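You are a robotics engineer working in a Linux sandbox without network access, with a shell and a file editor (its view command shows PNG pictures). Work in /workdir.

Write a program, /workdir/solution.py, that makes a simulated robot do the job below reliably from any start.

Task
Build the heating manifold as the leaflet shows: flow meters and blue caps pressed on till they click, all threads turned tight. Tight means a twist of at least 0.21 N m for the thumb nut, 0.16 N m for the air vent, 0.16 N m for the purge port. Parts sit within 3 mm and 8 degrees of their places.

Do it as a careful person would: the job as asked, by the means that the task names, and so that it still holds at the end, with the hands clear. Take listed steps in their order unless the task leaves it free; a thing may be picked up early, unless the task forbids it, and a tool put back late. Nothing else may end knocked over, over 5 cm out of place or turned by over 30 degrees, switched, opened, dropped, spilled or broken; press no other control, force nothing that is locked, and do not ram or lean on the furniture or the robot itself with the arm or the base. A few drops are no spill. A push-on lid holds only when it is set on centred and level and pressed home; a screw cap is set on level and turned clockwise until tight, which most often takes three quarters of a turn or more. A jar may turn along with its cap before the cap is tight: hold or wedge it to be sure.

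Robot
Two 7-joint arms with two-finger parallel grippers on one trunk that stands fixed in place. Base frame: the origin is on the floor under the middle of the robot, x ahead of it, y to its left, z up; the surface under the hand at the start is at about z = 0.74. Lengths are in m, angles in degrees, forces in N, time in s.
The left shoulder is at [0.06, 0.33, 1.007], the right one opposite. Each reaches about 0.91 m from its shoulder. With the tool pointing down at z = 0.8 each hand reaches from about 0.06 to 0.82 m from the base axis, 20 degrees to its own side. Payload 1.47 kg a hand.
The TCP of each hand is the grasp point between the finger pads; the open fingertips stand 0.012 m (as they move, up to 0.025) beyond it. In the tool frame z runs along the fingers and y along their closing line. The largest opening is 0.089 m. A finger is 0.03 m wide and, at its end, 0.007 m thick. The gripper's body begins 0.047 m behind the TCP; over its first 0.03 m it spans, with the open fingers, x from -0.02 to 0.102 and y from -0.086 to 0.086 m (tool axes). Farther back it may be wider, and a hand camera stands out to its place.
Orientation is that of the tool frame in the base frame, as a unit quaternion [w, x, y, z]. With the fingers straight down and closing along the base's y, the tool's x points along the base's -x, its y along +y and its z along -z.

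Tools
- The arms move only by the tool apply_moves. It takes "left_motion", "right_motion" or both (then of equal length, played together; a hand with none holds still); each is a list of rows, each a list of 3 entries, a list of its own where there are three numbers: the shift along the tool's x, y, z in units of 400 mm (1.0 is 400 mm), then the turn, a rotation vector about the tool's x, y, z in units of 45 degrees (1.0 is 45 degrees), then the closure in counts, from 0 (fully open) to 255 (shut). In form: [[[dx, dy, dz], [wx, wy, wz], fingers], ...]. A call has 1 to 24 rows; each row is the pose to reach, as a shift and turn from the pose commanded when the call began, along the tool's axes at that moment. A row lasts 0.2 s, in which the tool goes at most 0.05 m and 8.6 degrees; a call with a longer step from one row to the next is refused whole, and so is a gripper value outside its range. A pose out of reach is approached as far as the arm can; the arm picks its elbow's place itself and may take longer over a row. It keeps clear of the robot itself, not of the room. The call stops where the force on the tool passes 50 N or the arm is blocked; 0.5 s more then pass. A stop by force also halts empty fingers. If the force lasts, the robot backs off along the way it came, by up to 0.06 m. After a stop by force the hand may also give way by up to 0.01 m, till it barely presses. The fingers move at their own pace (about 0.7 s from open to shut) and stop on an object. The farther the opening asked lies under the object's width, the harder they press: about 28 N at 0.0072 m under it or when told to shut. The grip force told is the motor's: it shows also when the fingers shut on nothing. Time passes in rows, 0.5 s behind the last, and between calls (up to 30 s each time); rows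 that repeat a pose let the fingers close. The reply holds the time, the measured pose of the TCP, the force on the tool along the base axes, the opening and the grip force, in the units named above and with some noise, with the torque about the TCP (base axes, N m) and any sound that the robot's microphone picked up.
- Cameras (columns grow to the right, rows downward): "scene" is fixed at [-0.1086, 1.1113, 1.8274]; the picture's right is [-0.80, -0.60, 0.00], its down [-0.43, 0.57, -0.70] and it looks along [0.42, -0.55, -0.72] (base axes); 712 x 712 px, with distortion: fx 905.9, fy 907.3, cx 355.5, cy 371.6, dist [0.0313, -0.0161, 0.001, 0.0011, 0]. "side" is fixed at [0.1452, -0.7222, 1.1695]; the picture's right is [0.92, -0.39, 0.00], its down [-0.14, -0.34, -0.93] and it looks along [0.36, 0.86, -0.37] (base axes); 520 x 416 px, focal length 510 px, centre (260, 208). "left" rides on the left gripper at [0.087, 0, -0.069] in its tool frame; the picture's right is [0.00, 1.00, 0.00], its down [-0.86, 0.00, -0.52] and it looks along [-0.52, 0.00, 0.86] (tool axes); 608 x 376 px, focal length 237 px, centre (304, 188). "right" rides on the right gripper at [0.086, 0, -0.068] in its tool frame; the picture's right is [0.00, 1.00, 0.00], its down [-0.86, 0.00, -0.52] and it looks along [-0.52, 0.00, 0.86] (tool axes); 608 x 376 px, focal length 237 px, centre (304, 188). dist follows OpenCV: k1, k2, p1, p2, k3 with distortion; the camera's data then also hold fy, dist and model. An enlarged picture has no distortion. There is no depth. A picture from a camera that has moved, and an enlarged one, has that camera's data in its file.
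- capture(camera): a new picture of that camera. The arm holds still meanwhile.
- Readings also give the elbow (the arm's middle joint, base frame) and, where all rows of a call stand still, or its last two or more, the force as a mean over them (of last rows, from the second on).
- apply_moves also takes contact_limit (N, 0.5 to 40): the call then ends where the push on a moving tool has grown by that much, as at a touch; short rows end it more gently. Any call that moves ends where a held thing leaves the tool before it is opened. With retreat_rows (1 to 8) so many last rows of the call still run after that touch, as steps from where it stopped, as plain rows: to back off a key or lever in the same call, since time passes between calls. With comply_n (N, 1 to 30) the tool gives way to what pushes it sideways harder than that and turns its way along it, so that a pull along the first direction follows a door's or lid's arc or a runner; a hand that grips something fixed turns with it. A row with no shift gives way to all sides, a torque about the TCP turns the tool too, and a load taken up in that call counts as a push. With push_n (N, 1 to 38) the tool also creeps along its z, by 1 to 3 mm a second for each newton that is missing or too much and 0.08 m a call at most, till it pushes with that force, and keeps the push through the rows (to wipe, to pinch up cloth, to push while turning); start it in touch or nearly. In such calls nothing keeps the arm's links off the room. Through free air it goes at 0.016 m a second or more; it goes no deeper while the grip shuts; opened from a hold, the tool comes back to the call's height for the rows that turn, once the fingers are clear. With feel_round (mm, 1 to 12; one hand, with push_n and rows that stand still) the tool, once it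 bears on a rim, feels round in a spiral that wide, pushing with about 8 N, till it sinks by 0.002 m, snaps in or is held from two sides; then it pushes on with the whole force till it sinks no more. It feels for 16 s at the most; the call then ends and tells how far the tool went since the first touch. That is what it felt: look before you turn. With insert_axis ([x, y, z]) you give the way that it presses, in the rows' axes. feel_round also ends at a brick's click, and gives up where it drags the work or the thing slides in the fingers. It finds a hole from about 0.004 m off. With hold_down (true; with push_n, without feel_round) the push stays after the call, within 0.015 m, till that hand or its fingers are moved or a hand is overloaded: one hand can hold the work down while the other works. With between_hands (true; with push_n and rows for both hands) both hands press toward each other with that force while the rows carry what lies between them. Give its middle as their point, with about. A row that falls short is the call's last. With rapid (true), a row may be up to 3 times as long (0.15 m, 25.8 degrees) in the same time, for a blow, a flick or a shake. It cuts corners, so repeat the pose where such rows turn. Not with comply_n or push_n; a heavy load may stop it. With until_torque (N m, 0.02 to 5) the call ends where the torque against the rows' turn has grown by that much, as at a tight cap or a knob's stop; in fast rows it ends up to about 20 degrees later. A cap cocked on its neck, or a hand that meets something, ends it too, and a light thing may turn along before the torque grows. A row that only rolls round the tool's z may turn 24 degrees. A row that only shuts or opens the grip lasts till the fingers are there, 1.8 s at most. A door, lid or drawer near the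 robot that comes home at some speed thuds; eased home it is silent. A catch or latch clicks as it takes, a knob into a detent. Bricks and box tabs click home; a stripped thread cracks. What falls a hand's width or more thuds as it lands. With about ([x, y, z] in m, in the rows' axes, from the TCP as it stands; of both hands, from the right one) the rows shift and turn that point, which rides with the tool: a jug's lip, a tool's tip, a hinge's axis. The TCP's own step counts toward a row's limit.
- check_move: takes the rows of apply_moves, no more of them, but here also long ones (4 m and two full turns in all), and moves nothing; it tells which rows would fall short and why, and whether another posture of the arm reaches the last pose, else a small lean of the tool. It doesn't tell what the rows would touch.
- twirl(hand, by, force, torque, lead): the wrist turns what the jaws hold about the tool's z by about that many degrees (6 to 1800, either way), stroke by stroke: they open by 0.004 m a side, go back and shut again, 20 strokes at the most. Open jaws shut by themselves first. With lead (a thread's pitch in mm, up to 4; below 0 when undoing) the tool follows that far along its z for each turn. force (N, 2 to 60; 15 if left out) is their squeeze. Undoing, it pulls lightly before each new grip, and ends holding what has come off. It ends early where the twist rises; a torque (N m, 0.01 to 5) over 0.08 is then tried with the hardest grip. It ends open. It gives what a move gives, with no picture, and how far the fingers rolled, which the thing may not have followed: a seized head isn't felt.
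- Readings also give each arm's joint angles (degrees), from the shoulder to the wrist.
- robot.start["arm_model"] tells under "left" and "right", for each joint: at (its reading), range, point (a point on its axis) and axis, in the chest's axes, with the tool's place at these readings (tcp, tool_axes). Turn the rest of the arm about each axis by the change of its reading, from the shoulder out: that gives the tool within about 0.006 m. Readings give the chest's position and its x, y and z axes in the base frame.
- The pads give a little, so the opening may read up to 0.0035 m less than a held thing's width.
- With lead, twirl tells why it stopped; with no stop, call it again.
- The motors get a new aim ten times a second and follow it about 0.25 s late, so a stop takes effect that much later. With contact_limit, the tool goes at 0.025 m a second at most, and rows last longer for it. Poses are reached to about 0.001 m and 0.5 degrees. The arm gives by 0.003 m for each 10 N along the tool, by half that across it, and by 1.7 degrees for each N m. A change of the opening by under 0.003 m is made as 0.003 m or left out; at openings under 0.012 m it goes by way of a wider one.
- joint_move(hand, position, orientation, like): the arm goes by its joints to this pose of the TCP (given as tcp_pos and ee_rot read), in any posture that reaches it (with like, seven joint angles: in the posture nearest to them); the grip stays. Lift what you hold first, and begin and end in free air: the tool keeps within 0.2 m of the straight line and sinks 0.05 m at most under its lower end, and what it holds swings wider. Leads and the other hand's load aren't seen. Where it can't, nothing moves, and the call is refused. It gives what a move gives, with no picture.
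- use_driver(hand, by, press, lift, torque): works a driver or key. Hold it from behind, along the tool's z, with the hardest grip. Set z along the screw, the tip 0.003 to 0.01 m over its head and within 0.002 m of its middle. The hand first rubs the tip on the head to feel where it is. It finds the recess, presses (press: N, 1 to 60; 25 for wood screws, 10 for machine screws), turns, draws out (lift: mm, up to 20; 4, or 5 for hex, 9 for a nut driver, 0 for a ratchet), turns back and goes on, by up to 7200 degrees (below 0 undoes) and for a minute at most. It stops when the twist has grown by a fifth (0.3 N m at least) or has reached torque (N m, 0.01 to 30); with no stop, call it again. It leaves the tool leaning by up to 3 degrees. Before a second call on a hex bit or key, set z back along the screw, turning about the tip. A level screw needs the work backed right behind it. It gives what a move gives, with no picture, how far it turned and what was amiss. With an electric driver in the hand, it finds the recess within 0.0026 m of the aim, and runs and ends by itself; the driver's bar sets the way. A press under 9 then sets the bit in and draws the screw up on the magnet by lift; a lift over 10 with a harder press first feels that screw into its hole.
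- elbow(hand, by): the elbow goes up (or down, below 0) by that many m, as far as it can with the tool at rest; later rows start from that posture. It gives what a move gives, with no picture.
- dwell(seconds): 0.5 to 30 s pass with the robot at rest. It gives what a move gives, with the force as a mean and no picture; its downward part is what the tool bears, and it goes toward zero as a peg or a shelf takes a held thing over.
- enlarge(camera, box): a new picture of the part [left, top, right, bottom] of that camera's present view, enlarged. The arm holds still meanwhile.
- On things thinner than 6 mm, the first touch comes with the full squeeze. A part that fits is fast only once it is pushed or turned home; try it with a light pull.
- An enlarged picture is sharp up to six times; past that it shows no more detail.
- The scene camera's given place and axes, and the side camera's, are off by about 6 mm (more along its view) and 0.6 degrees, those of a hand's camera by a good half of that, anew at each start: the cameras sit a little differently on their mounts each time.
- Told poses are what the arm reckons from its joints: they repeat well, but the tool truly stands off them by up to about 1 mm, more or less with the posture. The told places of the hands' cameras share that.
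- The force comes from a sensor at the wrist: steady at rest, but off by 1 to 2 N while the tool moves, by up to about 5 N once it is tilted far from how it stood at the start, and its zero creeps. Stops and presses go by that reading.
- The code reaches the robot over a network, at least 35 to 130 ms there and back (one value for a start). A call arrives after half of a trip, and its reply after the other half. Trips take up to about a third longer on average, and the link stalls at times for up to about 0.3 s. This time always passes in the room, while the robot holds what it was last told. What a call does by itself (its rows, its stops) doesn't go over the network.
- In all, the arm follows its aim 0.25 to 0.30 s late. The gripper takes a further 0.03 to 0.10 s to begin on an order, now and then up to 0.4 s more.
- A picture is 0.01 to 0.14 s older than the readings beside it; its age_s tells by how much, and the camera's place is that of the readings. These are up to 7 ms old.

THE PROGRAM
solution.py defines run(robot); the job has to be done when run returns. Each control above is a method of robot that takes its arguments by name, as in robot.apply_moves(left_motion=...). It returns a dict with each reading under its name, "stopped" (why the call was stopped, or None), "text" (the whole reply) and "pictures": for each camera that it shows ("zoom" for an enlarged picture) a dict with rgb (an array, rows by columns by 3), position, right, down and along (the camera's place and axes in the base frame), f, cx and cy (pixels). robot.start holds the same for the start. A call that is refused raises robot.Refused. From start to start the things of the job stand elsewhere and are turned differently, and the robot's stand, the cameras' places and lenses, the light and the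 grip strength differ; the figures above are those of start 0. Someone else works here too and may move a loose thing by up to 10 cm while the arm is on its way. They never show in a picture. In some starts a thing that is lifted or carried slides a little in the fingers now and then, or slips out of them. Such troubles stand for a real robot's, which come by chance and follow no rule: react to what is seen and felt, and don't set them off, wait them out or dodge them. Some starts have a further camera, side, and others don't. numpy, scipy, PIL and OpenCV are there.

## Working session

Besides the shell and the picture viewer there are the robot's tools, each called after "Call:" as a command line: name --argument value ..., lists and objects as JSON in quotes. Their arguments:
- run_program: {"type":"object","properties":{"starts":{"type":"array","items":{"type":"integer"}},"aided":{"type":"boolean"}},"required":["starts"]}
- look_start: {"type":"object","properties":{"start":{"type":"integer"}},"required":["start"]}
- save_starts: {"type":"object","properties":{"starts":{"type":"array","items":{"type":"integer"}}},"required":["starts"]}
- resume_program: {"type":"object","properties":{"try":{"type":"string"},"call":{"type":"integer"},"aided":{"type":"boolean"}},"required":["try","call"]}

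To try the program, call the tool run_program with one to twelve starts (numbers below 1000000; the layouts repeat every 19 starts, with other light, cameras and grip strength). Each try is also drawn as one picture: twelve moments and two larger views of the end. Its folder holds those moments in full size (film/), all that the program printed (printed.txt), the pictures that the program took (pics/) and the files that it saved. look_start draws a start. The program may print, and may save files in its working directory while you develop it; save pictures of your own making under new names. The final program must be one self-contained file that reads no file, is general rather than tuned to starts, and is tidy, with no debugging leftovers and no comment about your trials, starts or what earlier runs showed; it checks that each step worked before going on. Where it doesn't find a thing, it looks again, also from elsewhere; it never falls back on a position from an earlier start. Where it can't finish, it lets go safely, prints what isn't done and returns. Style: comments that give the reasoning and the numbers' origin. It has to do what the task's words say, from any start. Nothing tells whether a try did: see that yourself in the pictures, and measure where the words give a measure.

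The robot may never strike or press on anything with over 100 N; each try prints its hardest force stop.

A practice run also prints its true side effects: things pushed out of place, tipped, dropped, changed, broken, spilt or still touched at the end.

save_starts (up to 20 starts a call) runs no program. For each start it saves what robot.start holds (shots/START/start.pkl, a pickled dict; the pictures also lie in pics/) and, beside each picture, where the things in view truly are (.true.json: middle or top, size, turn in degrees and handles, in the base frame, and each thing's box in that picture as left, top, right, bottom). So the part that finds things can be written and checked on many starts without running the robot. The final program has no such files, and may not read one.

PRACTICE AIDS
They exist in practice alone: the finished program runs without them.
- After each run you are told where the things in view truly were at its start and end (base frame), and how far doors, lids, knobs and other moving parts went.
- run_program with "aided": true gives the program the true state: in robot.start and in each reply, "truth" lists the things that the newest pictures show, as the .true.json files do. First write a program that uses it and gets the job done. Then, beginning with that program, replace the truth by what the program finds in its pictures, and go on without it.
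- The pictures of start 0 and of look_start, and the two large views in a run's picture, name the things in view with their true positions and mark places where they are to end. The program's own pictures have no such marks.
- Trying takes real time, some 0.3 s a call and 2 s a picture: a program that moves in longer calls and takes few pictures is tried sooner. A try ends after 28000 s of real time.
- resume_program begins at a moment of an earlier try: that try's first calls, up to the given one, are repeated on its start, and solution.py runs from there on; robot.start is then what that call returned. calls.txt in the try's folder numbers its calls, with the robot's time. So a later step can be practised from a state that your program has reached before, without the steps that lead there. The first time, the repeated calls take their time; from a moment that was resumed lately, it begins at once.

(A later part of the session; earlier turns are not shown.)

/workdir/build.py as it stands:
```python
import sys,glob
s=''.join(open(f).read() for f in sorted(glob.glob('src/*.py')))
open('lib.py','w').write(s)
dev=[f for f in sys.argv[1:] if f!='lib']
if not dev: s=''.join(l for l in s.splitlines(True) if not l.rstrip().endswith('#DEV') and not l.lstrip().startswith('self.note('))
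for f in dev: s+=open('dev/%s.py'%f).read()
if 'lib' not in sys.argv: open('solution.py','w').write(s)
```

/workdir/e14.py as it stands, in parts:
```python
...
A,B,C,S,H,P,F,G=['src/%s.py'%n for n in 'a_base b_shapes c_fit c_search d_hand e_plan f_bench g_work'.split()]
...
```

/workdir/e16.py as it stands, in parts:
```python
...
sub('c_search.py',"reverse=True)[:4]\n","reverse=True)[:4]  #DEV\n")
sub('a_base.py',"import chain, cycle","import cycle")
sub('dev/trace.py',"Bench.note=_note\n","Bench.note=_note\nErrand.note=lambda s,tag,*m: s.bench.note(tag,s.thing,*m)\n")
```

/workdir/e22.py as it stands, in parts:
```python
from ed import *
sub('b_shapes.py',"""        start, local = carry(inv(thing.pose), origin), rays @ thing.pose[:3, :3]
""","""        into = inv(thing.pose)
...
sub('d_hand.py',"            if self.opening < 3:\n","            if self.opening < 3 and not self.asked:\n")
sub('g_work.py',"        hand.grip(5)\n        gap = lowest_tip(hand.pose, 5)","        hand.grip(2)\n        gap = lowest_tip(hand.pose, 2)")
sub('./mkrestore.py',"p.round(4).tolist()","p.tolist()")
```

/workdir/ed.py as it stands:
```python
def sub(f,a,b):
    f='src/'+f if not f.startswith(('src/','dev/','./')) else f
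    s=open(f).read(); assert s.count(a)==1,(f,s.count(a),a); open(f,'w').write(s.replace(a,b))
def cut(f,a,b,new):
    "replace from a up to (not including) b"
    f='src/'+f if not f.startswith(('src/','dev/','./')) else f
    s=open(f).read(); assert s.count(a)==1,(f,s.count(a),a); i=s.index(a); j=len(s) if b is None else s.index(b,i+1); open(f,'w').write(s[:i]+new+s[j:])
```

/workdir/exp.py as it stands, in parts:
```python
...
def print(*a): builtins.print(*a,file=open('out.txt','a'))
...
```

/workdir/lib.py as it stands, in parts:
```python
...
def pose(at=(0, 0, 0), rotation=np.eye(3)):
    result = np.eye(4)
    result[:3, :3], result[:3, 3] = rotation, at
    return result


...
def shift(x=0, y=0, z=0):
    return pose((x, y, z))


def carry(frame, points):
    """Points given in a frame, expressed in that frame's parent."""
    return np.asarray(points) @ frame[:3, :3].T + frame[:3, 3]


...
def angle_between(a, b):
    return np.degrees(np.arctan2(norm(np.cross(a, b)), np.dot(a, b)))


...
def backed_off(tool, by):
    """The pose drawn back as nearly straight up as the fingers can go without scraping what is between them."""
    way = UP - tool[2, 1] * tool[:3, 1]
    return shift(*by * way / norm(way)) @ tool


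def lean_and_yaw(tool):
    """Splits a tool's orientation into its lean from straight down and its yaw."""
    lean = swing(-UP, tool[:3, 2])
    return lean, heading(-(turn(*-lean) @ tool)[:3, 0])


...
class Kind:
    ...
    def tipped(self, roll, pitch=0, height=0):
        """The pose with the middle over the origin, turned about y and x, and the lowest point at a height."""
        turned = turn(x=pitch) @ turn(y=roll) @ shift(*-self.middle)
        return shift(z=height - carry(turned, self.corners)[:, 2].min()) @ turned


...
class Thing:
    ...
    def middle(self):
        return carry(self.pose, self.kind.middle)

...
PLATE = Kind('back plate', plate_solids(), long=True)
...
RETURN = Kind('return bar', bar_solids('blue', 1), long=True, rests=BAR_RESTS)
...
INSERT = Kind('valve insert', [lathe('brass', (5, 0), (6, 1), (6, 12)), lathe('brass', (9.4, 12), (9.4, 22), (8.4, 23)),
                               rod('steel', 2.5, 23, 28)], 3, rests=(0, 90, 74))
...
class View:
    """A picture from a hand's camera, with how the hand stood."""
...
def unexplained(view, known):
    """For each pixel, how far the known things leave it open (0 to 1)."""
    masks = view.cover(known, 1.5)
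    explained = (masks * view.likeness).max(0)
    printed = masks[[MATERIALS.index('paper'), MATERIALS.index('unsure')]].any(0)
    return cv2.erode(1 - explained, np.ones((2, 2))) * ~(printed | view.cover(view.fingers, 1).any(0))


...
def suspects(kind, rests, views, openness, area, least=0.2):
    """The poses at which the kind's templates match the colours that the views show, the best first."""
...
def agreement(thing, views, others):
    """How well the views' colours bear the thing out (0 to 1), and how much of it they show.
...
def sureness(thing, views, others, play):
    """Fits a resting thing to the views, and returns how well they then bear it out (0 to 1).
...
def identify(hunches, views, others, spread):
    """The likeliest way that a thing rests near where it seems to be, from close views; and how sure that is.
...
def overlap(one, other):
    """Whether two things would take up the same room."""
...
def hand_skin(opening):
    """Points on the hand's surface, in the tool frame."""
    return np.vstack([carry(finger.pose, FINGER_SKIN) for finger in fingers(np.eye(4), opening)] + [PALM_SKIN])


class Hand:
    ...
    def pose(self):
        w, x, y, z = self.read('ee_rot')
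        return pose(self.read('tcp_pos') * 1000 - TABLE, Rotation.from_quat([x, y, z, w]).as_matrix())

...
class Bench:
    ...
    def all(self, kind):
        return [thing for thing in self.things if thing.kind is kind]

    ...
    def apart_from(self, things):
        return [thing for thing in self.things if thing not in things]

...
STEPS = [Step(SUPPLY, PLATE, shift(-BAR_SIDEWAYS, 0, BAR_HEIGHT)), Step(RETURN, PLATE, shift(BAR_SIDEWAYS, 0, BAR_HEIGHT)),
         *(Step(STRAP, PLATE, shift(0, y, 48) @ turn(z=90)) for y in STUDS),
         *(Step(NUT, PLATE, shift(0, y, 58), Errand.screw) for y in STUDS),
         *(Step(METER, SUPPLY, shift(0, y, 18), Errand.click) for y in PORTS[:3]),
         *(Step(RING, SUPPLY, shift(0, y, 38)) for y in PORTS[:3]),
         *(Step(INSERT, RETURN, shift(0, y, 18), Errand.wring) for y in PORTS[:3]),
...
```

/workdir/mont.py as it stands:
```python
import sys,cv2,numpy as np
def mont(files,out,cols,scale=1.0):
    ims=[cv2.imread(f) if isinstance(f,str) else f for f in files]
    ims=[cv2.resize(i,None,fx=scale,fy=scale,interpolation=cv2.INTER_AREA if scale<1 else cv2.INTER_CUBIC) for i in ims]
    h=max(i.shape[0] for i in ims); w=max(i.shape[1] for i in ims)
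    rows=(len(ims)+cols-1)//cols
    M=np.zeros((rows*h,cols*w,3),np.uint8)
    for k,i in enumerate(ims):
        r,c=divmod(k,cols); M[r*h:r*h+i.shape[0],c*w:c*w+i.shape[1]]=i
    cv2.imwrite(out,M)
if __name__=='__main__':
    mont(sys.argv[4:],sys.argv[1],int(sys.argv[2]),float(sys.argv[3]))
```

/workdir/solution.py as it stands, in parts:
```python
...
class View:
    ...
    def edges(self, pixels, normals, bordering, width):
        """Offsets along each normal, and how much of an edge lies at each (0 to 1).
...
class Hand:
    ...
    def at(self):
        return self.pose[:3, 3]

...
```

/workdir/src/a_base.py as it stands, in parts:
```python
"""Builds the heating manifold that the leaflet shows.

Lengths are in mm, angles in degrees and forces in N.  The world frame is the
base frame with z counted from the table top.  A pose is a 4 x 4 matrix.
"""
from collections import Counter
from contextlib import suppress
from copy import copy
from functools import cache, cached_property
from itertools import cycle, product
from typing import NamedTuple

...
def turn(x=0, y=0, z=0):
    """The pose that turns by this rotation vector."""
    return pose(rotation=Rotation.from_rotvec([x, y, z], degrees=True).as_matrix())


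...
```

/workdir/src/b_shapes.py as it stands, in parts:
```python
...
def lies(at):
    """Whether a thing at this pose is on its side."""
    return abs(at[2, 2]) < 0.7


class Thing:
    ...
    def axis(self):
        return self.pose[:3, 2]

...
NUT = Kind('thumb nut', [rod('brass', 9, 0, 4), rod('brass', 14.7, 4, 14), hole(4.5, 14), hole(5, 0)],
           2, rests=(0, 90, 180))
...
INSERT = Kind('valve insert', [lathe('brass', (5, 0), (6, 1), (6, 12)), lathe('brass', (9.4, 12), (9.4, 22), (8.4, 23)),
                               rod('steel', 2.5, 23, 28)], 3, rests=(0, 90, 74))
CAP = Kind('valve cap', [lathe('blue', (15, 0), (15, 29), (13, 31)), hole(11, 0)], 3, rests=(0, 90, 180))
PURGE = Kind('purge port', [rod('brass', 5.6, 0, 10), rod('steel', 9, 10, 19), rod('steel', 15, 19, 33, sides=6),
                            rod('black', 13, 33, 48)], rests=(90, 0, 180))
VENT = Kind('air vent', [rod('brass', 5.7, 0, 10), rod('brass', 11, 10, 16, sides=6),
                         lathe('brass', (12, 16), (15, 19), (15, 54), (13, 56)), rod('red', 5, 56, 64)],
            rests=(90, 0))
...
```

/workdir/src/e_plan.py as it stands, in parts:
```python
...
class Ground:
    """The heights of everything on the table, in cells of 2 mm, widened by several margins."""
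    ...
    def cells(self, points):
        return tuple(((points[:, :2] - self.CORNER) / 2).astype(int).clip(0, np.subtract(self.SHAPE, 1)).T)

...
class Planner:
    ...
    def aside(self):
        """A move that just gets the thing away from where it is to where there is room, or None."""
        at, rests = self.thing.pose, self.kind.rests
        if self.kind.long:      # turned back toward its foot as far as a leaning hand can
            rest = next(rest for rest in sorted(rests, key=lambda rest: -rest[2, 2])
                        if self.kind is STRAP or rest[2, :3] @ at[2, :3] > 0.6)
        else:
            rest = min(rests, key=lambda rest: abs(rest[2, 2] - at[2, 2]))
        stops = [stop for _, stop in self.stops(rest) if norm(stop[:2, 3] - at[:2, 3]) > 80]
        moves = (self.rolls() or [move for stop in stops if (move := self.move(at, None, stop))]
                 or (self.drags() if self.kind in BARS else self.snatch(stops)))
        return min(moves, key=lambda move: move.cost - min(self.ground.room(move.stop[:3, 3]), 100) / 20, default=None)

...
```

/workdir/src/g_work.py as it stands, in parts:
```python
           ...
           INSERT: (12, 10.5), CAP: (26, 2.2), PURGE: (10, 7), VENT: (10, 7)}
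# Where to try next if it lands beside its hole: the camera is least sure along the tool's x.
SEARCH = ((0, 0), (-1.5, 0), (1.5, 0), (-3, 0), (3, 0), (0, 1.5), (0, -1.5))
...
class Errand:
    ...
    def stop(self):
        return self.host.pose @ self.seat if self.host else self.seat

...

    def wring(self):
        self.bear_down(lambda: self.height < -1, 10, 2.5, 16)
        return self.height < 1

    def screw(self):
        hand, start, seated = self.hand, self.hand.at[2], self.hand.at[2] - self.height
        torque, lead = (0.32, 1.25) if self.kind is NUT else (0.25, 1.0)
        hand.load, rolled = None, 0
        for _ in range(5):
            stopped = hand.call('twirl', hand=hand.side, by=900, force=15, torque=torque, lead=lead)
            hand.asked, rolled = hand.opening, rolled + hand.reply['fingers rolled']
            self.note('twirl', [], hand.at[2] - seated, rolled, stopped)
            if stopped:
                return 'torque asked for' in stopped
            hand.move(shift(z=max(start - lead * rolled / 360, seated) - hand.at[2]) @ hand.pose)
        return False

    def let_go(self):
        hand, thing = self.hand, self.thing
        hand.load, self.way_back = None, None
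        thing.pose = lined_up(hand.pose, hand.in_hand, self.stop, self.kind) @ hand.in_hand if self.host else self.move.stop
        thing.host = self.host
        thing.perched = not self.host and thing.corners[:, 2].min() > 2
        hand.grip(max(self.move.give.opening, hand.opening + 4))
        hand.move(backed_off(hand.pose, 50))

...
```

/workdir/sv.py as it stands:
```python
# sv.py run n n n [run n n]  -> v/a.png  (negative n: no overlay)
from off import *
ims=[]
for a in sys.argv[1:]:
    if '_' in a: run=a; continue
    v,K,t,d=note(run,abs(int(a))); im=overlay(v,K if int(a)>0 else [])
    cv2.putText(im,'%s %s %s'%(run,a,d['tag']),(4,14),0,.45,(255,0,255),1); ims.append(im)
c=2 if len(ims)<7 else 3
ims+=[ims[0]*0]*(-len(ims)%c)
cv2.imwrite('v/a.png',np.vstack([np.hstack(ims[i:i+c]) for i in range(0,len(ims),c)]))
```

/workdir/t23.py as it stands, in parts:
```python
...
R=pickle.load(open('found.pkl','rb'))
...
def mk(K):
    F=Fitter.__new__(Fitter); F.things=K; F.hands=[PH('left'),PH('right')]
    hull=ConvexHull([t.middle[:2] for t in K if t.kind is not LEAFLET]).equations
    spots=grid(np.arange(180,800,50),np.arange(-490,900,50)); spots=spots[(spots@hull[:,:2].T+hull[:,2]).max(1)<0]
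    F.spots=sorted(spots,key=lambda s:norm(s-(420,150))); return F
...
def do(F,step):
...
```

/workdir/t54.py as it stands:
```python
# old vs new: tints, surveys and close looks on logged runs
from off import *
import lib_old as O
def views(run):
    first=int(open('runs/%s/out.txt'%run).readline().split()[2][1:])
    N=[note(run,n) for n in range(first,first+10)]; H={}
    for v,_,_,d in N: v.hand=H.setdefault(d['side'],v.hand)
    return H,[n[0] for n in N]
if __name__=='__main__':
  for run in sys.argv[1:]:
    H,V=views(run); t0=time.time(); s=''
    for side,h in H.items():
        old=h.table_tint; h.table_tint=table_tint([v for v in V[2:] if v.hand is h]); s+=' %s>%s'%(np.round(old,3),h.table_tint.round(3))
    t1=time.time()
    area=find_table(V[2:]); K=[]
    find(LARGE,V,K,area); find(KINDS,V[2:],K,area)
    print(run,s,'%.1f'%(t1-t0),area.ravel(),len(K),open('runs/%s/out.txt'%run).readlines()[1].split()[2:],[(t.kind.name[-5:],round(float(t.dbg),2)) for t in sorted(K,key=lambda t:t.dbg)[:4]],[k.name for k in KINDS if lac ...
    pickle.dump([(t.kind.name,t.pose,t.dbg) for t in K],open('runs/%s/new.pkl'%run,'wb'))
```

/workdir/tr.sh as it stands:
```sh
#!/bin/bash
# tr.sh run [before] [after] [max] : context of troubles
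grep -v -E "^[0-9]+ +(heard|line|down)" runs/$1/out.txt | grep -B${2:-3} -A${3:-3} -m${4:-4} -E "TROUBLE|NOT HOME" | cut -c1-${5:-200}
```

```bash
cd /workdir; cat dev/trace.py; grep -c examine runs/04[0-3]*/out.txt runs/03[349]*/out.txt; ./tr.sh 043 2>/dev/null | head -5; for s in 102 104 106 108 109 110; do echo == $s; grep -E "TROUBLE|SHORT|NOT HOME|examine|gone|found|restored|regrip" runs/043_start$s/out.txt | cut -c 1-170; done
```

```text
# ---- development trace
import pickle, traceback, time as _time
np.set_printoptions(precision=1, suppress=True, linewidth=220)
_N=[0,0]; _T=[None]; _OUT=open('out.txt','a',buffering=1)
def _fmt(a): return '%.2f'%a if isinstance(a,(float,np.floating)) else '('+' '.join(map(_fmt,a))+')' if isinstance(a,tuple) else str(a)
def say(*a): _OUT.write('%d '%_N[0]+' '.join(map(_fmt,a))+'\n')
def _state(b): return dict(things=[(t.kind.name,t.pose,t.perched,b.things.index(t.host) if t.host in b.things else None) for t in b.things],area=b.area,spots=b.spots,hands=[(h.mount,h.table_tint,h.asked) for h in b.hands])
def _note(self,tag,thing,views,*a):
    names=[]
    for v in views:
        _N[1]+=1; names.append('n%03d'%_N[1])
        pickle.dump(dict(truth=_T[0],jpg=v.raw,f=v.focal,cx=v.centre[0]+.5,cy=v.centre[1]+.5,tool=v.tool,opening=v.opening,side=v.hand.side,tag=tag,index=self.things.index(thing) if thing in self.things else None,**_state(self)),open(names[-1]+'.pkl','wb'))
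    if views and thing and _T[0]:
        ts=[t for t in (_T[0]['things'] if isinstance(_T[0],dict) else _T[0]) if t['name']==thing.kind.name]
        mid=thing.middle if thing.kind not in(SUPPLY,RETURN) else carry(thing.pose,(-7.5 if thing.kind is SUPPLY else 7.5,10,6))
        es=sorted([(norm(e:=np.array(t['centre'])*1000-TABLE-mid),i,e) for i,t in enumerate(ts)],key=lambda a:a[:2])
        if es and es[0][0]<25: t=ts[es[0][1]]; a+=('TRUE',views[0].tool[:3,:3].T@es[0][2],'tilt %.0f/%.0f'%(t['tilt'],angle_between(thing.axis,UP)))
    say(tag,thing.kind.name.split()[-1] if thing else '',*(names[:1]+names[-1:] if len(names)>2 else names),*a)
Bench.note=_note
Errand.note=lambda s,tag,*m: s.bench.note(tag,s.thing,*m)
_vi=View.__init__
def _view_init(self,picture,hand): _vi(self,picture,hand); self.raw=cv2.imencode('.png',np.asarray(picture['rgb']))[1]
View.__init__=_view_init
class _Robot:
    def __init__(s,r):
        s.r=r; s.start=r.start; s.Refused=r.Refused
        if 'left' not in s.start.get('pictures',{}) or 'right' not in s.start['pictures']:
            a=r.capture(camera='left')['pictures']; s.start=dict(r.dwell(seconds=.5)); s.start['pictures']={**a,**r.capture(camera='right')['pictures']}
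    def __getattr__(s,name):
        def call(**k):
            _N[0]+=1; r=getattr(s.r,name)(**k)
            if r.get('stopped') and not k.get('contact_limit') and name!='twirl': say('  stopped',name,r['stopped'][:150])
            if r.get('truth') and name in('enlarge','capture'): _T[:]=[r['truth']]
            if r.get('heard'): say('  heard',r['heard'])
            return r
        return call
_cross=Bench.cross
def _cross2(self,hand,goal,opening=None,**k):
    _cross(self,hand,goal,opening,**k); e=norm((hand.at-goal[:3,3])[:2]); a=norm(rotation_vector(hand.pose@inv(goal)))
    if e>3 or a>2: say('  SHORT',hand.side,goal[:3,3],e,a,hand.read('joint angles'))
Bench.cross=_cross2
_run=run
def run(robot):
    try: _run(_Robot(robot))
    except Exception: say(traceback.format_exc()[-700:])
    say('end, cpu',_time.process_time())
runs/040_start2011/out.txt:10
runs/041_start2011/out.txt:12
runs/042_start2003/out.txt:0
runs/043_start100/out.txt:244
runs/043_start101/out.txt:1
runs/043_start102/out.txt:3
runs/043_start103/out.txt:1
runs/043_start104/out.txt:2
runs/043_start105/out.txt:1
runs/043_start106/out.txt:1
runs/043_start107/out.txt:2
runs/043_start108/out.txt:0
runs/043_start109/out.txt:5
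runs/043_start110/out.txt:3
runs/043_start111/out.txt:0
runs/033_start1/out.txt:4
runs/033_start28/out.txt:1
runs/033_start42/out.txt:8
runs/033_start43/out.txt:19
runs/034_start1/out.txt:13
runs/034_start2003/out.txt:9
runs/034_start2010/out.txt:12
runs/034_start2028/out.txt:18
runs/039_start2003/out.txt:6
== 102
46 found  23 0.46
72 gone 
99 gone 
99 found insert [573.5 153.8  14. ] 0.00 0.63
107 examine insert n027 n028 [573.6 153.8  14. ] (0.73 0 71 False False) (0.73 0 126 False False) (0.66 1 55 True False) (0.66 1 -34 True False)
356 TROUBLE  the flow meter slipped out of the left hand
382 gone 
382 found meter [381.8 449.8   9.6] 94.00 0.62
392 examine meter n074 n075 [381.4 449.5   9.6] (0.66 94 58 False False) (0.66 94 58 False False) (0.61 94 59 True False) (0.36 103 70 True False)
417   SHORT right [542.8  47.1 108. ] 3.49 0.55 [  18.6   48.6    7.    72.6   36.8   80.  -123.8]
471 regrip meter [-0.5  0.4 -2.7]
605 TROUBLE  the lock ring slipped out of the left hand
633 gone 
633 found ring [635.8 441.5   6.1] 0.00 0.67
643 examine ring n115 n116 [635.7 441.8   6.1] (0.75 0 110 False False) (0.75 0 75 False False) (0.69 179 -145 True False) (0.69 1 35 True False)
== 104
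48 found  24 0.37
196 TROUBLE  the thumb nut is not between the fingers, which shut to 0 mm
222 gone 
222 found nut [697.1 200.1   7.1] 0.00 0.71
231 examine nut n042 n043 [696.8 199.9   7. ] (0.76 0 -103 False False) (0.76 0 -109 False False) (0.68 1 -123 True False) (0.68 1 -105 True False)
758   SHORT left [630.6  60.  112.7] 3.93 0.37 [  2.3  41.7  32.3  82.8 -23.8  62.3   8.8]
956 examine vent n145 n146 [658.4  62.   14.9] (0.56 90 -89 False False) (0.52 93 -90 True False) (0.50 89 -89 True False) (0.39 101 -95 True False)
969   SHORT right [509.8 -72.3  85.2] 5.15 0.79 [ 57.9  52.8 -26.2  71.1  -6.6  94.9 -39.5]
== 106
47 found  24 0.43
355 TROUBLE  the flow meter could not be reached
381 gone 
917 TROUBLE  the air vent slipped out of the left hand
944 gone 
944 found vent [425.8 630.2  13.1] 74.20 0.66
953 examine vent n144 n145 [426.9 626.7  17.2] (0.52 79 -88 True False) (0.51 75 -87 True False) (0.48 77 -86 True False) (0.40 90 -81 False False)
== 108
45 found  24 0.44
54 TROUBLE  the supply bar is not where it was
80 gone 
80 found bar [454.  526.8  24. ] 0.00 0.49
== 109
47 found  24 0.43
316 TROUBLE  the flow meter slipped out of the left hand
343 gone 
343 found meter [562.  239.9   9.6] 94.00 0.64
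351 examine meter n059 n060 [561.5 240.4   9.6] (0.73 94 -80 False False) (0.73 94 -80 False False) (0.65 94 -80 True False) (0.30 119 -83 True False)
507 TROUBLE  the lock ring slipped out of the left hand
533 gone 
533 found ring [282.7 685.    6.1] 0.00 0.76
542 examine ring n091 n092 [282.3 685.3   6.1] (0.76 0 156 False False) (0.76 0 154 False False) (0.70 178 -48 True False) (0.70 2 132 True False)
636 TROUBLE  the valve insert slipped out of the left hand
661 gone 
670 examine insert n115 n116 [247.9 263.9  12.3] (0.68 142 -166 True False) (0.68 143 -167 True False) (0.68 141 -165 True False) (0.68 141 -166 True False)
670 restored insert [247.9 263.9  12.3] 0
679 TROUBLE  the valve insert could not be reached
706 gone  (valve insert [248.2 263.8  12. ])
706 found insert [247.3 250.    9.5] 74.00 0.66
715 examine insert n126 n127 [247.4 249.9   9.5] (0.71 74 -119 False False) (0.71 74 -119 False False) (0.64 73 -119 True False) (0.62 76 -121 True False)
806 examine insert n140 n141 [329.7 207.7  14. ] (0.73 0 -75 False False) (0.72 0 -62 False False) (0.66 0 -90 True False) (0.65 0 -52 True False)
== 110
45 found  24 0.43
442 TROUBLE  the lock ring is not where it was
468 gone 
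468 found ring [278.2 844.    6.1] 0.00 0.74
477 examine ring n079 n080 [278.  844.    6.1] (0.74 0 -32 False False) (0.74 0 -42 False False) (0.69 3 -26 True False) (0.69 177 154 True False)
575 TROUBLE  the valve insert slipped out of the left hand
601 gone 
601 found insert [551.3  46.6  14. ] 0.00 0.60
608 examine insert n103 n104 [550.4  46.7  14. ] (0.73 0 5 False False) (0.73 0 16 False False) (0.66 0 43 True False) (0.66 1 45 True False)
949   SHORT left [485.8 104.2  47.8] 3.71 0.41 [ 21.3  16.5   6.7 126.6  -2.7  36.8 -15.2]
965 examine vent n150 n151 [496.2 126.1  13.4] (0.61 87 -45 True False) (0.60 90 -45 False False) (0.60 86 -43 True False) (0.60 88 -42 True False)
```

```bash
cd /workdir; grep -B6 -A8 "could not be reached" runs/043_start106/out.txt | cut -c 1-200; grep -B8 -A1 "could not be reached" runs/043_start109/out.txt | cut -c 1-200;  for s in 101 102 103 104 105 106 107 108 109 110 111; do echo $s $(grep -E "twirl.*(torque|twist)" runs/043_start$s/out.txt | awk '{print $3,$4,$5}') snaps $(grep -c "heard.*snap" runs/043_start$s/out.txt) $(grep heard runs/043_start$s/out.txt | grep -v snap | cut -d' ' -f4- | tr '\n' ';'); done
```

```text
336 down meter 1.05 [-0.1  0.1  1.2] 14.80
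342   heard snap
342 bear meter 1.0/1.2 0.9/4.6 0.8/11.0 0.8/14.5 0.7/21.0 0.7/24.0 | -0.45 [-0.   0.   0.5] [ -6.    3.  -28.3] snap
345 inspect meter n052 -0.5:0.51/0.87 1.2:0.48/0.86 5.4:0.31/0.69 8.5:0.25/0.65 [-0.1 -0. ]
345 plan meter left [325.7 377.2   9.6] 10.69 wooden block [524.6 580.4] [-35, 59] 15.00
350 look meter n053 0.73 (0.84 1.00) [ 0.2  0.2 -0. ]
355 TROUBLE  the flow meter could not be reached
381 review  n054 n061
381 group plate 0.47 [-0.6  1.1  0.1]
381 gone 
381 plan meter left [325.9 377.4   9.6] 5.46 None [459.5  80.5] [0, 0] 15.00
388 look meter n062 0.74 (0.85 1.00) [ 1.1 -0.5 -0. ]
393 hold meter n063 0.86 -0.73 -1.00 -0.7:0.57 -0.8:0.57 -0.8:0.57 13.5:0.15
397 hold meter n064 0.82 -0.77 -1.00 -0.8:0.65 -0.7:0.65 -0.7:0.65 13.3:0.17
397 line meter 1 [0. 0. 0.]
636 TROUBLE  the valve insert slipped out of the left hand
661 review  n107 n114
661 group plate 0.44 [0.1 0.1 0.7]
661 gone 
670 examine insert n115 n116 [247.9 263.9  12.3] (0.68 142 -166 True False) (0.68 143 -167 True False) (0.68 141 -165 True False) (0.68 141 -166 True False)
670 restored insert [247.9 263.9  12.3] 0
670 plan insert left [247.9 263.9  12.3] 10.33 None [270.1 100.1] [25, -30] 18.80
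674 look insert n117 0.67 (0.87 0.95) [ 0.3 -0.1 -0.3]
679 TROUBLE  the valve insert could not be reached
706 review  n118 n125
101 nut -3.60 2237.00 nut -0.06 2165.00 port 3.60 1588.00 vent 0.71 1435.00 snaps 6
102 nut 1.91 2183.00 nut 0.56 2182.00 port 2.72 1560.00 vent 3.38 1428.00 snaps 6
103 nut 0.43 2246.00 nut 0.20 2182.00 port 0.21 1413.00 vent 1.88 1473.00 snaps 6
104 nut 0.09 2172.00 nut 1.01 2162.00 port 2.46 1579.00 vent 1.62 1423.00 snaps 6
105 nut 0.94 2156.00 nut 0.69 2183.00 port 0.70 1390.00 vent 1.40 1423.00 snaps 6
106 nut -0.64 2167.00 nut -0.05 2177.00 port 3.18 1423.00 vent 2.48 1493.00 snaps 6
107 nut 0.03 2173.00 nut 0.11 2163.00 port 3.76 1399.00 vent 2.59 1400.00 snaps 6
108 nut -0.38 2242.00 nut 0.09 2128.00 port 2.23 1476.00 vent 0.83 1467.00 snaps 6
109 nut -0.21 2165.00 nut -0.07 2181.00 port 1.27 1436.00 vent 1.10 1432.00 snaps 6
110 nut -0.03 2167.00 nut 0.06 2167.00 port 3.29 1540.00 vent 1.89 1513.00 snaps 6
111 nut 0.03 2197.00 nut 0.67 2143.00 port 2.09 1467.00 vent 2.85 1433.00 snaps 6
```

```bash
cd /workdir; cat > t56.py <<'EOF'
# regression of identify / sureness: old lib vs new on logged notes
import sys,re,pickle,glob,cv2,numpy as np,importlib
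def note(M,run,n,H):
    NAME={k.name:k for k in M.KINDS}
    d=pickle.load(open('runs/%s/n%03d.pkl'%(run,n),'rb')); d['rgb']=cv2.imdecode(d['jpg'],1)
    class FH: pass
    h=FH(); h.side=d['side']; h.mount,h.table_tint,_=d['hands'][d['side']=='right']; h.pose=d['tool']; h.opening=d['opening']
    v=M.View(d,h); K=[M.Thing(NAME[t[0]],t[1]) for t in d['things']]
    for t,(_,_,p,i) in zip(K,d['things']): t.perched=p; t.host=None if i is None else K[i]
    return v,K,(None if d['index'] is None else K[d['index']])
import lib,lib_old
for run in sys.argv[1:]:
    for line in open('runs/%s/out.txt'%run):
        m=re.match(r'\d+ examine (\w+) n(\d+) n(\d+)',line)
        if not m: continue
        out=[]
        for M in (lib_old,lib):
            (a,K,t),(b,_,_)=note(M,run,int(m[2]),0),note(M,run,int(m[3]),0)
            if t is None: break
            h=M.Thing(t.kind,M.shift(*t.middle[:2]+(18,-18))@t.kind.rests[0])
            s,g=M.identify([h],[a,b],[k for k in K if k is not t],45)
            out.append('%.2f d%.1f a%3.0f'%(s,np.linalg.norm(g.middle-t.middle),min(x:=M.angle_between(g.axis,t.axis),180-x if t.kind in(M.RING,M.STRAP) else 999)))
        if out: print(run,m[1],m[2],round(lib.angle_between(t.axis,lib.UP)),*out,sep=' | ',flush=True)
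EOF
export OMP_NUM_THREADS=1 OPENBLAS_NUM_THREADS=1; python3 build.py lib
(timeout 560 python3 t56.py 034_start1 034_start2003 043_start109 043_start106 > o1.txt 2>&1 &) ; timeout 560 python3 t56.py 034_start2010 034_start2028 041_start2011 > o2.txt 2>&1; sleep 5; cat o1.txt o2.txt | awk -F'|' '{split($5,a," "); split($6,b," "); d=a[1]-b[1]; if (d>0.03||d<-0.03|| substr(b[2],2)+0>1.5) print; else n++} END {print n, "same"}'
```

```text
034_start2028 | strap | 031 | 3 | 0.54 d0.0 a  0 | 0.51 d0.0 a  0
034_start2028 | ring | 229 | 0 | 0.00 d25.5 a  0 | 0.00 d25.5 a  0
041_start2011 | bar | 022 | 70 | 0.34 d0.5 a  3 | 0.21 d16.1 a177
62 same
```

```bash
cd /workdir; sed -n 350,358p runs/043_start106/calls.txt | cut -c 1-260; sed -n 675,681p runs/043_start109/calls.txt | cut -c 1-260; cat > t57.py <<'EOF'
import sys; sys.argv=sys.argv[:1]
from t56 import *
for M in (lib_old,lib):
    (a,K,t),(b,_,_)=note(M,'041_start2011',22,0),note(M,'041_start2011',23,0)
    O=[k for k in K if k is not t]
    print(M.agreement(t,[a,b],O),M.sureness(M.copy(t),[a,b],O,6),t.middle,a.hand.table_tint)
    area=t.middle[:2]+(18,-18)+np.array([[-45],[45]])
    op=[M.unexplained(v,O) for v in (a,b)]
    for g in M.suspects(t.kind,t.kind.rests,[a,b],op,area)[:8]: print(g.middle.round(),round(M.angle_between(g.axis,M.UP)),round(M.angle_between(g.pose[:3,1],t.pose[:3,1])),M.agreement(g,[a,b],O)[0].round(2))
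EOF
python3 t57.py; python3 sv.py 041_start2011 22 23 043_start106 53 043_start109 117
```

```text
350 830.2 s enlarge
351 831.1 s apply_moves
352 831.9 s apply_moves
353 833.1 s apply_moves
354 834.1 s apply_moves
355 835.2 s apply_moves
356 839.9 s apply_moves
357 842.3 s apply_moves
358 843.7 s apply_moves
675 1595.8 s apply_moves
676 1598.4 s apply_moves
677 1599.9 s apply_moves
678 1601.0 s apply_moves
679 1602.9 s apply_moves
680 1607.6 s apply_moves
681 1608.9 s apply_moves
(np.float64(0.5178436198490907), np.float64(0.9590617283950618)) 0.3769402324317444 [572.33093143 -91.76847685  22.11539654] [ 0.12070274 -0.2929492   5.25474072]
(np.float64(0.519388447057935), np.float64(0.9590617283950618)) 0.3794677290162558 [572.33093143 -91.76847685  22.11539654] [ 0.12070274 -0.2929492   5.25474072]
```

View /workdir/v/a.png

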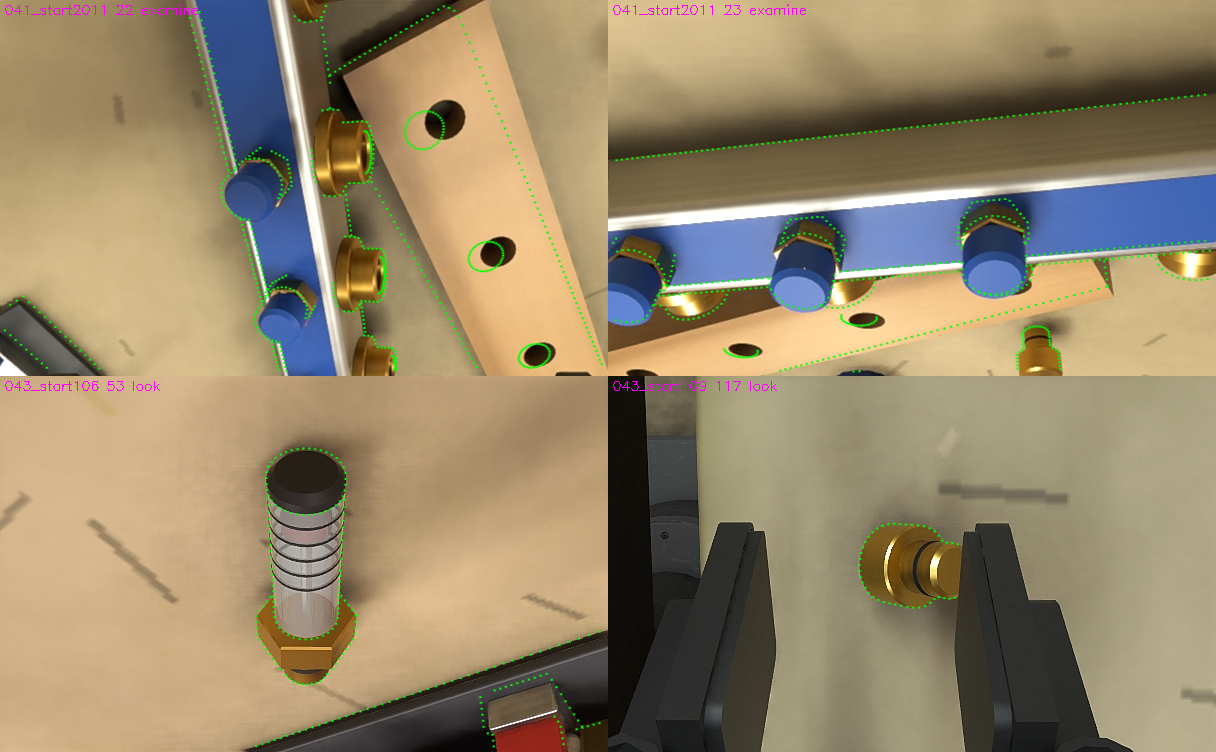

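```bash
cd /workdir; sed -n '/^def grasps/,/^def snatches/p' src/e_plan.py; cat > t58.py <<'EOF'
from off import *
v,K,t,d=note('043_start106',53)
O=[k for k in K if k is not t]; G=Ground(O)
for by in (0,10,20,30,40,45):
    tool=backed_off(v.tool,-by); P=carry(tool,hand_skin(29))
    gaps=[P[:,2]-G.heights[m][G.cells(P)] for m in (14,8,4,0)]
    print(by,tool[:3,3],[(round(float(g.min()),1),hand_skin(29)[g.argmin()].round().tolist()) for g in gaps])
print([(k.kind.name,k.middle.round().tolist()) for k in O if norm(k.middle-t.middle)<200])
print(lean_and_yaw(v.tool))
EOF
python3 t58.py; ls runs/043_start106/film | head -20
```

```text
def grasps(thing):
    """The ways to hold a thing as it rests: for each style, the width, a cost and tool poses.

    The poses of one style hold the thing alike, but for a turn about its axis.
    """
    kind, hold, foot, styles = thing.kind, HOLDS[thing.kind], thing.corners[:, 2].min(), {}
    if kind.long:
        for (roll, width, along), tilt, yaw in product(FACES[kind], (0, 15, 30, 45, -15, -30, -45), (90, 270)):
            rest = kind.tipped(roll)
            tips = rest[2, 3] + (-8.5 if roll else hold.tips)
            tool, _ = pinch(thing, (0, hold.station + along), tool_pose((0, 0, 0), yaw, tilt), tips, width)
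            styles[tilt, yaw, along, roll] = width, 5 * bool(along), [thing.pose @ inv(rest) @ tool]
    elif not lies(thing.pose):
        upright = thing.axis[2] > 0
        point = carry(thing.pose, (0, 0, hold.tips if upright else hold.station + 8))
        centred = Thing(kind, shift(*-point[:2]) @ thing.pose)
        for tilt in (0, 15, 25, 35, 45, -15, -30, -45) + (() if upright else (58, -58)):
            tool, width = pinch(centred, (0, 0), tool_pose((0, 0, 0), 0, tilt), max(point[2], foot + 1.2))
            styles[tilt, upright] = width, 0, shift(*point[:2]) @ SPINS @ tool
    else:
        for tilt, flip, along in product((0, 20, 35, 45, 55, -20, -35, -45, -55), (0, 180), (0, 8, -22)):
            if 6 <= hold.station + along <= kind.high[2] - 5:
                point = carry(thing.pose, (0, 0, hold.station + along))
                orientation = tool_pose((0, 0, 0), heading(thing.axis) + flip, tilt)
                tool, width = pinch(thing, point, orientation, max(foot + 1.2, point[2] - 12))
                styles[tilt, flip, along] = width, max(abs(tilt) - 45, 0) / 10 + 2 * (tilt < 0) + 2 * bool(along), [tool]
    return {style: grasp for style, grasp in styles.items() if grasp[0] >= 10}


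def snatches(thing):
0 [313.8 386.4 108.9] [(81.5, [14.0, -21.0, 23.0]), (81.5, [14.0, -21.0, 23.0]), (81.5, [14.0, -21.0, 23.0]), (81.5, [14.0, -21.0, 23.0])]
10 [313.81 386.42  98.9 ] [(71.5, [14.0, -21.0, 23.0]), (71.5, [14.0, -21.0, 23.0]), (71.5, [14.0, -21.0, 23.0]), (71.5, [14.0, -21.0, 23.0])]
20 [313.83 386.44  88.9 ] [(61.5, [14.0, -21.0, 23.0]), (61.5, [14.0, -21.0, 23.0]), (61.5, [14.0, -21.0, 23.0]), (61.5, [14.0, -21.0, 23.0])]
30 [313.84 386.46  78.9 ] [(51.5, [14.0, -21.0, 23.0]), (51.5, [14.0, -21.0, 23.0]), (51.5, [14.0, -21.0, 23.0]), (51.5, [14.0, -21.0, 23.0])]
40 [313.86 386.48  68.9 ] [(41.5, [14.0, -21.0, 23.0]), (41.5, [14.0, -21.0, 23.0]), (41.5, [14.0, -21.0, 23.0]), (41.5, [14.0, -21.0, 23.0])]
45 [313.87 386.49  63.9 ] [(36.5, [14.0, -21.0, 23.0]), (36.5, [14.0, -21.0, 23.0]), (36.5, [14.0, -21.0, 23.0]), (36.5, [14.0, -21.0, 23.0])]
[('back plate', [464.0, 271.0, 37.0]), ('supply bar', [422.0, 274.0, 38.0]), ('thumb nut', [469.0, 394.0, 65.0]), ('flow meter', [423.0, 304.0, 79.0]), ('flow meter', [426.0, 354.0, 80.0]), ('clamp strap', [469.0, 394.0, 53.0])]
(array([-20.69, -28.07,   0.  ]), np.float64(-36.642081725257796))
00_0s.png
01_35s.png
02_95s.png
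03_141s.png
04_225s.png
05_435s.png
06_788s.png
07_1077s.png
08_1328s.png
09_1552s.png
10_1945s.png
11_2216s.png
```

```bash
cd /workdir; cat > e25.py <<'EOF'
from ed import *
sub('e_plan.py',"    elif not lies(thing.pose):\n        upright","    elif abs(thing.axis[2]) > 0.94:     # within 20 degrees of upright; else the fingers must shut across its slant\n        upright")
sub('b_shapes.py',"3, rests=(0, 90, 74))","3, rests=(0, 90, 74, 140))")
sub('e_plan.py',"rest = min(rests, key=lambda rest: abs(rest[2, 2] - at[2, 2]))","rest = min(rests[:3], key=lambda rest: abs(rest[2, 2] - at[2, 2]))")
sub('a_base.py','''"""Builds the heating manifold that the leaflet shows.

''','''"""Builds the heating manifold that the leaflet shows.

The leaflet's order is: both bars into the plate's clips, the straps over the studs, the thumb nuts,
the flow meters and their lock rings, the valve inserts and their caps, the purge port and the air vent.

Every thing has a model of a few solids.  The hands' cameras find the things by laying these models
on their pictures, first by colour and then by edges.  For each step a planner seeks the fewest
moves that bring a part upright to its seat.  Each move is checked by sight, force and sound; after
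any trouble the hand is freed, the table is looked over again and the step is planned anew.

''')
sub('g_work.py','''    def wring(self):
''','''    def wring(self):
        """An insert's rubber ring rubs in the port and gives no click; twisting works it down with 10 N."""
''')
cut('g_work.py',"    def screw(self):","        hand.load, rolled = None, 0",'''    def screw(self):
        """Turns the part till the wrist feels half as much again as the task asks for, or at a second go a quarter.

        The threads take four to six turns, and one call makes two and a half.
        """
        hand, start, seated = self.hand, self.hand.at[2], self.hand.at[2] - self.height
        tight, lead = THREADS[self.kind]
        torque = tight * (1.25 if self.thing.setbacks else 1.55)
''')
sub('g_work.py',"# Where to try next if","# The twist in N m that counts as tight (task text), and how far a part sinks in one turn.\nTHREADS = {NUT: (0.21, 1.25), PURGE: (0.16, 1.0), VENT: (0.16, 1.0)}\n# Where to try next if")
sub('g_work.py','''    def let_go(self):
''','''    def let_go(self):
        """Opens just enough to come clear, and notes the thing as being at its stop."""
''')
EOF
python3 e25.py; cat > t59.py <<'EOF'
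from off import *
import t23
EOF
cat t23.py | head -40; python3 build.py; awk 'length>120' solution.py | wc -l; awk 'length>125' solution.py | wc -l; wc solution.py; python3 -m pyflakes solution.py; python3 -m flake8 --version
```

```text
from off import *
from multiprocessing import Pool
cv2.setNumThreads(1)
R=pickle.load(open('found.pkl','rb'))
class PH(Hand):
    def __init__(s,side): s.side=side; s.sign,s.other=(1,'right') if side=='left' else (-1,'left'); s.shoulder=np.array(SHOULDERS[side]); s.spoilt=[]
def mk(K):
    F=Fitter.__new__(Fitter); F.things=K; F.hands=[PH('left'),PH('right')]
    hull=ConvexHull([t.middle[:2] for t in K if t.kind is not LEAFLET]).equations
    spots=grid(np.arange(180,800,50),np.arange(-490,900,50)); spots=spots[(spots@hull[:,:2].T+hull[:,2]).max(1)<0]
    F.spots=sorted(spots,key=lambda s:norm(s-(420,150))); return F
tl=lambda T:round(np.degrees(np.arcsin(T[2,0])))
def do(F,step):
    host=F.all(step.host)[0]; s=''; n=0; odd=False
    for it in range(6):
        try: t,m=F.choose(step,host)
        except Trouble: return s+' NONE',n,True
        n+=1; s+=' %s%s%s(%d/%d w%d %.0f+%.0f)'%('' if t.kind is step.kind else t.kind.name,m.hand.side[0],'P' if m.host is host else 'B' if m.host else 'T',tl(m.take.tool),tl(m.give.tool),m.width,m.take.cost,m.give.cost)
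        t.pose=m.stop; t.host=m.host; t.perched=False; t.moves+=1; odd|=m.take.cost>4 or m.give.cost>4
        if m.host is host: t.step=step; break
    return s,n,odd
def one(k):
    F=mk([Thing(NAME[n],p) for n,p in R[k][0]]); out=[]; N=0; t0=time.time()
    for t in F.things: t.perched=t.corners[:,2].min()>3
    for step in STEPS:
        s,n,odd=do(F,step); N+=n
        if odd or n>2: out.append(step.kind.name.split()[-1]+s)
        if 'NONE' in s: break
    print(k,N,'%.0fs'%(time.time()-t0),' | '.join(out),flush=True)
if __name__=='__main__': Pool(2).map(one,list(map(int,sys.argv[1:])) or range(19),1)
34
16
  2013  13467 105920 solution.py
python3.13: No module named pyflakes
python3.13: No module named flake8
```

```bash
cd /workdir; grep -n "THREADS" src/*.py | head; awk 'length>120 && !/self.note|#DEV/ {print FILENAME":"FNR": "$0}' src/*.py
```

```text
src/g_work.py:9:THREADS = {NUT: (0.21, 1.25), PURGE: (0.16, 1.0), VENT: (0.16, 1.0)}
src/g_work.py:266:        tight, lead = THREADS[self.kind]
src/c_fit.py:90:                     cv2.polylines(masks[solid.material], [hull], True, 1, int(2 * margin * self.focal / depth.mean()) + 1)
src/c_fit.py:111:             logs[index] = np.maximum(logs[index], -6.5 * np.log1p(gaps ** 2 @ weights / 10) - ~clipped @ np.log(np.float32(spread)))
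src/c_fit.py:154:         keep = (struck == owners) & (behind > depth - 0.7) & (within != without) & (without != MATERIALS.index('unsure'))
src/c_fit.py:174:             table = cv2.remap(self.likeness[0], spots[bordering], None, cv2.INTER_LINEAR, borderMode=cv2.BORDER_REPLICATE)
src/c_search.py:68:         keys, layers = np.unique(np.c_[materials, np.round(points[:, 2] / 2 / cell)].astype(int), axis=0, return_inverse=True)
src/c_search.py:136:         xs, ys = (np.arange(low, high, step) for low, high in zip(pixels.min(0) - rim * step, pixels.max(0) + rim * step))
src/c_search.py:161:     return fit([thing], views, neighbours(thing, others), (play, play, loose / 2, loose * 1.5, loose * 1.5, play), scales)
src/d_hand.py:18:     skin((-11, 11), (0, 7), (-4, 0), 4), skin((-15.4, 15.4), (0, 7), (-40, -4), 4), skin((-7.4, 7.4), (7, 14), (-37, -12), 4),
src/d_hand.py:19:     skin((-18, 18), (0, 24), (-52, -37), 6), skin((-18, 18), (0, 38), (-60, -52), 8), skin((-18, 18), (0, 48), (-85, -60), 10)])
src/d_hand.py:196:         poses = [shift(*step + about) @ turn(z=roll) @ shift(*-np.array(about)) @ self.pose for roll in (*rolls, 0, 0, 0)]
src/e_plan.py:102:                 styles[tilt, flip, along] = width, max(abs(tilt) - 45, 0) / 10 + 2 * (tilt < 0) + 2 * bool(along), [tool]
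src/e_plan.py:203:                 if lean < (25 if 45 < slope < 135 else HOLDS[self.kind].topple) and fall < (12 if self.kind is not INSERT or slope else 1):
src/e_plan.py:306:                 grip = turn(y=flat) @ tool_pose((0, end * station, abs(tilt) / 8), yaw, tilt) @ shift(z=-fingertip(width))
src/e_plan.py:309:                     moves.append(Move(take.cost + give.cost - abs(by) / 10, hand, take, give, width, None, at @ turn(y=by), True))
src/e_plan.py:322:             bumps = np.mean(carry(motion, underside)[:, 2] < self.ground.heights[0][self.ground.cells(carry(motion, underside))])
src/e_plan.py:327:                     moves.append(Move(take.cost + give.cost + 300 * bumps, hand, take, give, 32.4, None, motion @ at, True))
src/e_plan.py:334:             takes = [(take, width) for width, cost, tool in holds if (take := self.reach(hand, tool, width, cost, tight=True))]
src/e_plan.py:340:                           if (give := self.reach(hand, shift(*carry(stop, self.kind.middle)[:2]) @ SPINS @ tool, width))]
src/f_bench.py:93:         found = find(LARGE, views, self.things, self.area, self.doubted) + find(KINDS, views, self.things, self.area, self.doubted)
src/f_bench.py:107:         self.doubted = [thing for thing in self.doubted if lacking(thing.kind, self.things) and thing not in self.things]
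src/f_bench.py:133:         hunches = [thing] + [lost for lost in self.doubted if lost.kind is thing.kind and lost.host and lost is not thing]
src/f_bench.py:178:             heights = np.maximum((floors - 35 * np.maximum(rows - 1, 0)).max(1), 0 if hand.load else min(start[2, 3], goal[2, 3]))
src/g_work.py:98:         self.way_back = Errand(self.bench, thing, self.move._replace(take=there, give=there, host=thing.host, stop=thing.pose))
src/g_work.py:122:             score = support * agreement(guess, [view], self.others)[0] * (1 - 0.015 * min(abs(by), 10) - 0.1 * (by < -2))
src/g_work.py:150:         hand.follow([shift(z=5) @ at @ shift(*change[:3, 3] * part) @ turn(*rotation_vector(change) * part) @ inv(hand.in_hand)
src/g_work.py:282:         thing.pose = lined_up(hand.pose, hand.in_hand, self.stop, self.kind) @ hand.in_hand if self.host else self.move.stop
src/g_work.py:303:             support = fit([guess], [view], self.others, (play, play, 0.6, 0.2, 0.2, 1 if self.kind.long else 20), (1, 0.5))
src/g_work.py:320:         fit(on_plate, views, self.bench.apart_from(on_plate), (0.3, 3, 0.1, 0.01, 0.01, 0.05), (4, 2, 1, 0.5), self.host.pose)
src/g_work.py:370:                     thing.pose, thing.host = shift(z=errand.rest * (errand.host.kind is not BLOCK)) @ errand.stop, errand.host
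src/g_work.py:388: STEPS = [Step(SUPPLY, PLATE, shift(-BAR_SIDEWAYS, 0, BAR_HEIGHT)), Step(RETURN, PLATE, shift(BAR_SIDEWAYS, 0, BAR_HEIGHT)),
src/g_work.py:395:          Step(PURGE, RETURN, shift(0, PORTS[3], 20), Errand.screw), Step(VENT, SUPPLY, shift(0, PORTS[3], 20), Errand.screw)]
src/g_work.py:418:         in_the_way = [thing for thing in neighbours(host, movable, 0) if not thing.host and Ground([thing]).over(underside, 4) < 2]
src/g_work.py:419:         in_the_way += [thing for thing in movable if thing.perched and any(thing is part or lies_on(thing, part) for part in loose)]
src/g_work.py:424:         _, move, thing = min([(*self.planner(thing).toward(host, seat), thing) for thing in loose], key=lambda plan: plan[0])
```

```bash
cd /workdir; cat > t60.py <<'EOF'
from t23 import *
for k in (0,5,9):
  for roll in (140,):
    for per in (False,True):
      for xy,yaw in (((248,264),200),((560,-100),30),((600,500),100)):
        F=mk([Thing(NAME[n],p) for n,p in R[k][0]])
        ins=F.all(INSERT); F.things=F.apart_from(ins[1:]); t=ins[0]
        P=F.all(PLATE)[0]; F.all(RETURN)[0].pose=P.pose@STEPS[1].seat; F.all(RETURN)[0].step=STEPS[1]
        t.pose=shift(*xy)@turn(z=yaw)@INSERT.tipped(roll); t.perched=per
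        if any(overlap(t,o) for o in F.things if o is not t): continue
        t0=time.time(); print(k,roll,per,xy,do(F,STEPS[12])[0],'%.0fs'%(time.time()-t0),flush=True)
EOF
timeout 550 python3 t60.py
```

```text
0 140 False (248, 264)  lT(0/-30 w18 3+3) rB(55/-35 w18 3+0) lP(0/0 w18 0+0) 7s
0 140 True (248, 264)  lT(0/-30 w18 3+3) rT(0/0 w18 0+0) lB(55/-35 w18 3+1) lP(0/0 w18 0+0) 10s
5 140 False (248, 264)  lT(0/-30 w18 3+3) lB(55/-35 w18 3+1) lP(0/0 w18 0+0) 7s
5 140 True (248, 264)  lT(0/-30 w18 3+3) rB(55/-35 w18 5+0) lP(0/0 w18 0+0) 4s
9 140 False (248, 264)  lT(0/-30 w18 3+3) rB(55/-35 w18 4+1) lP(0/0 w18 0+0) 7s
9 140 True (248, 264)  lT(0/-30 w18 3+4) lT(0/0 w18 1+0) rB(55/-35 w18 3+0) lP(0/0 w18 0+0) 10s
```

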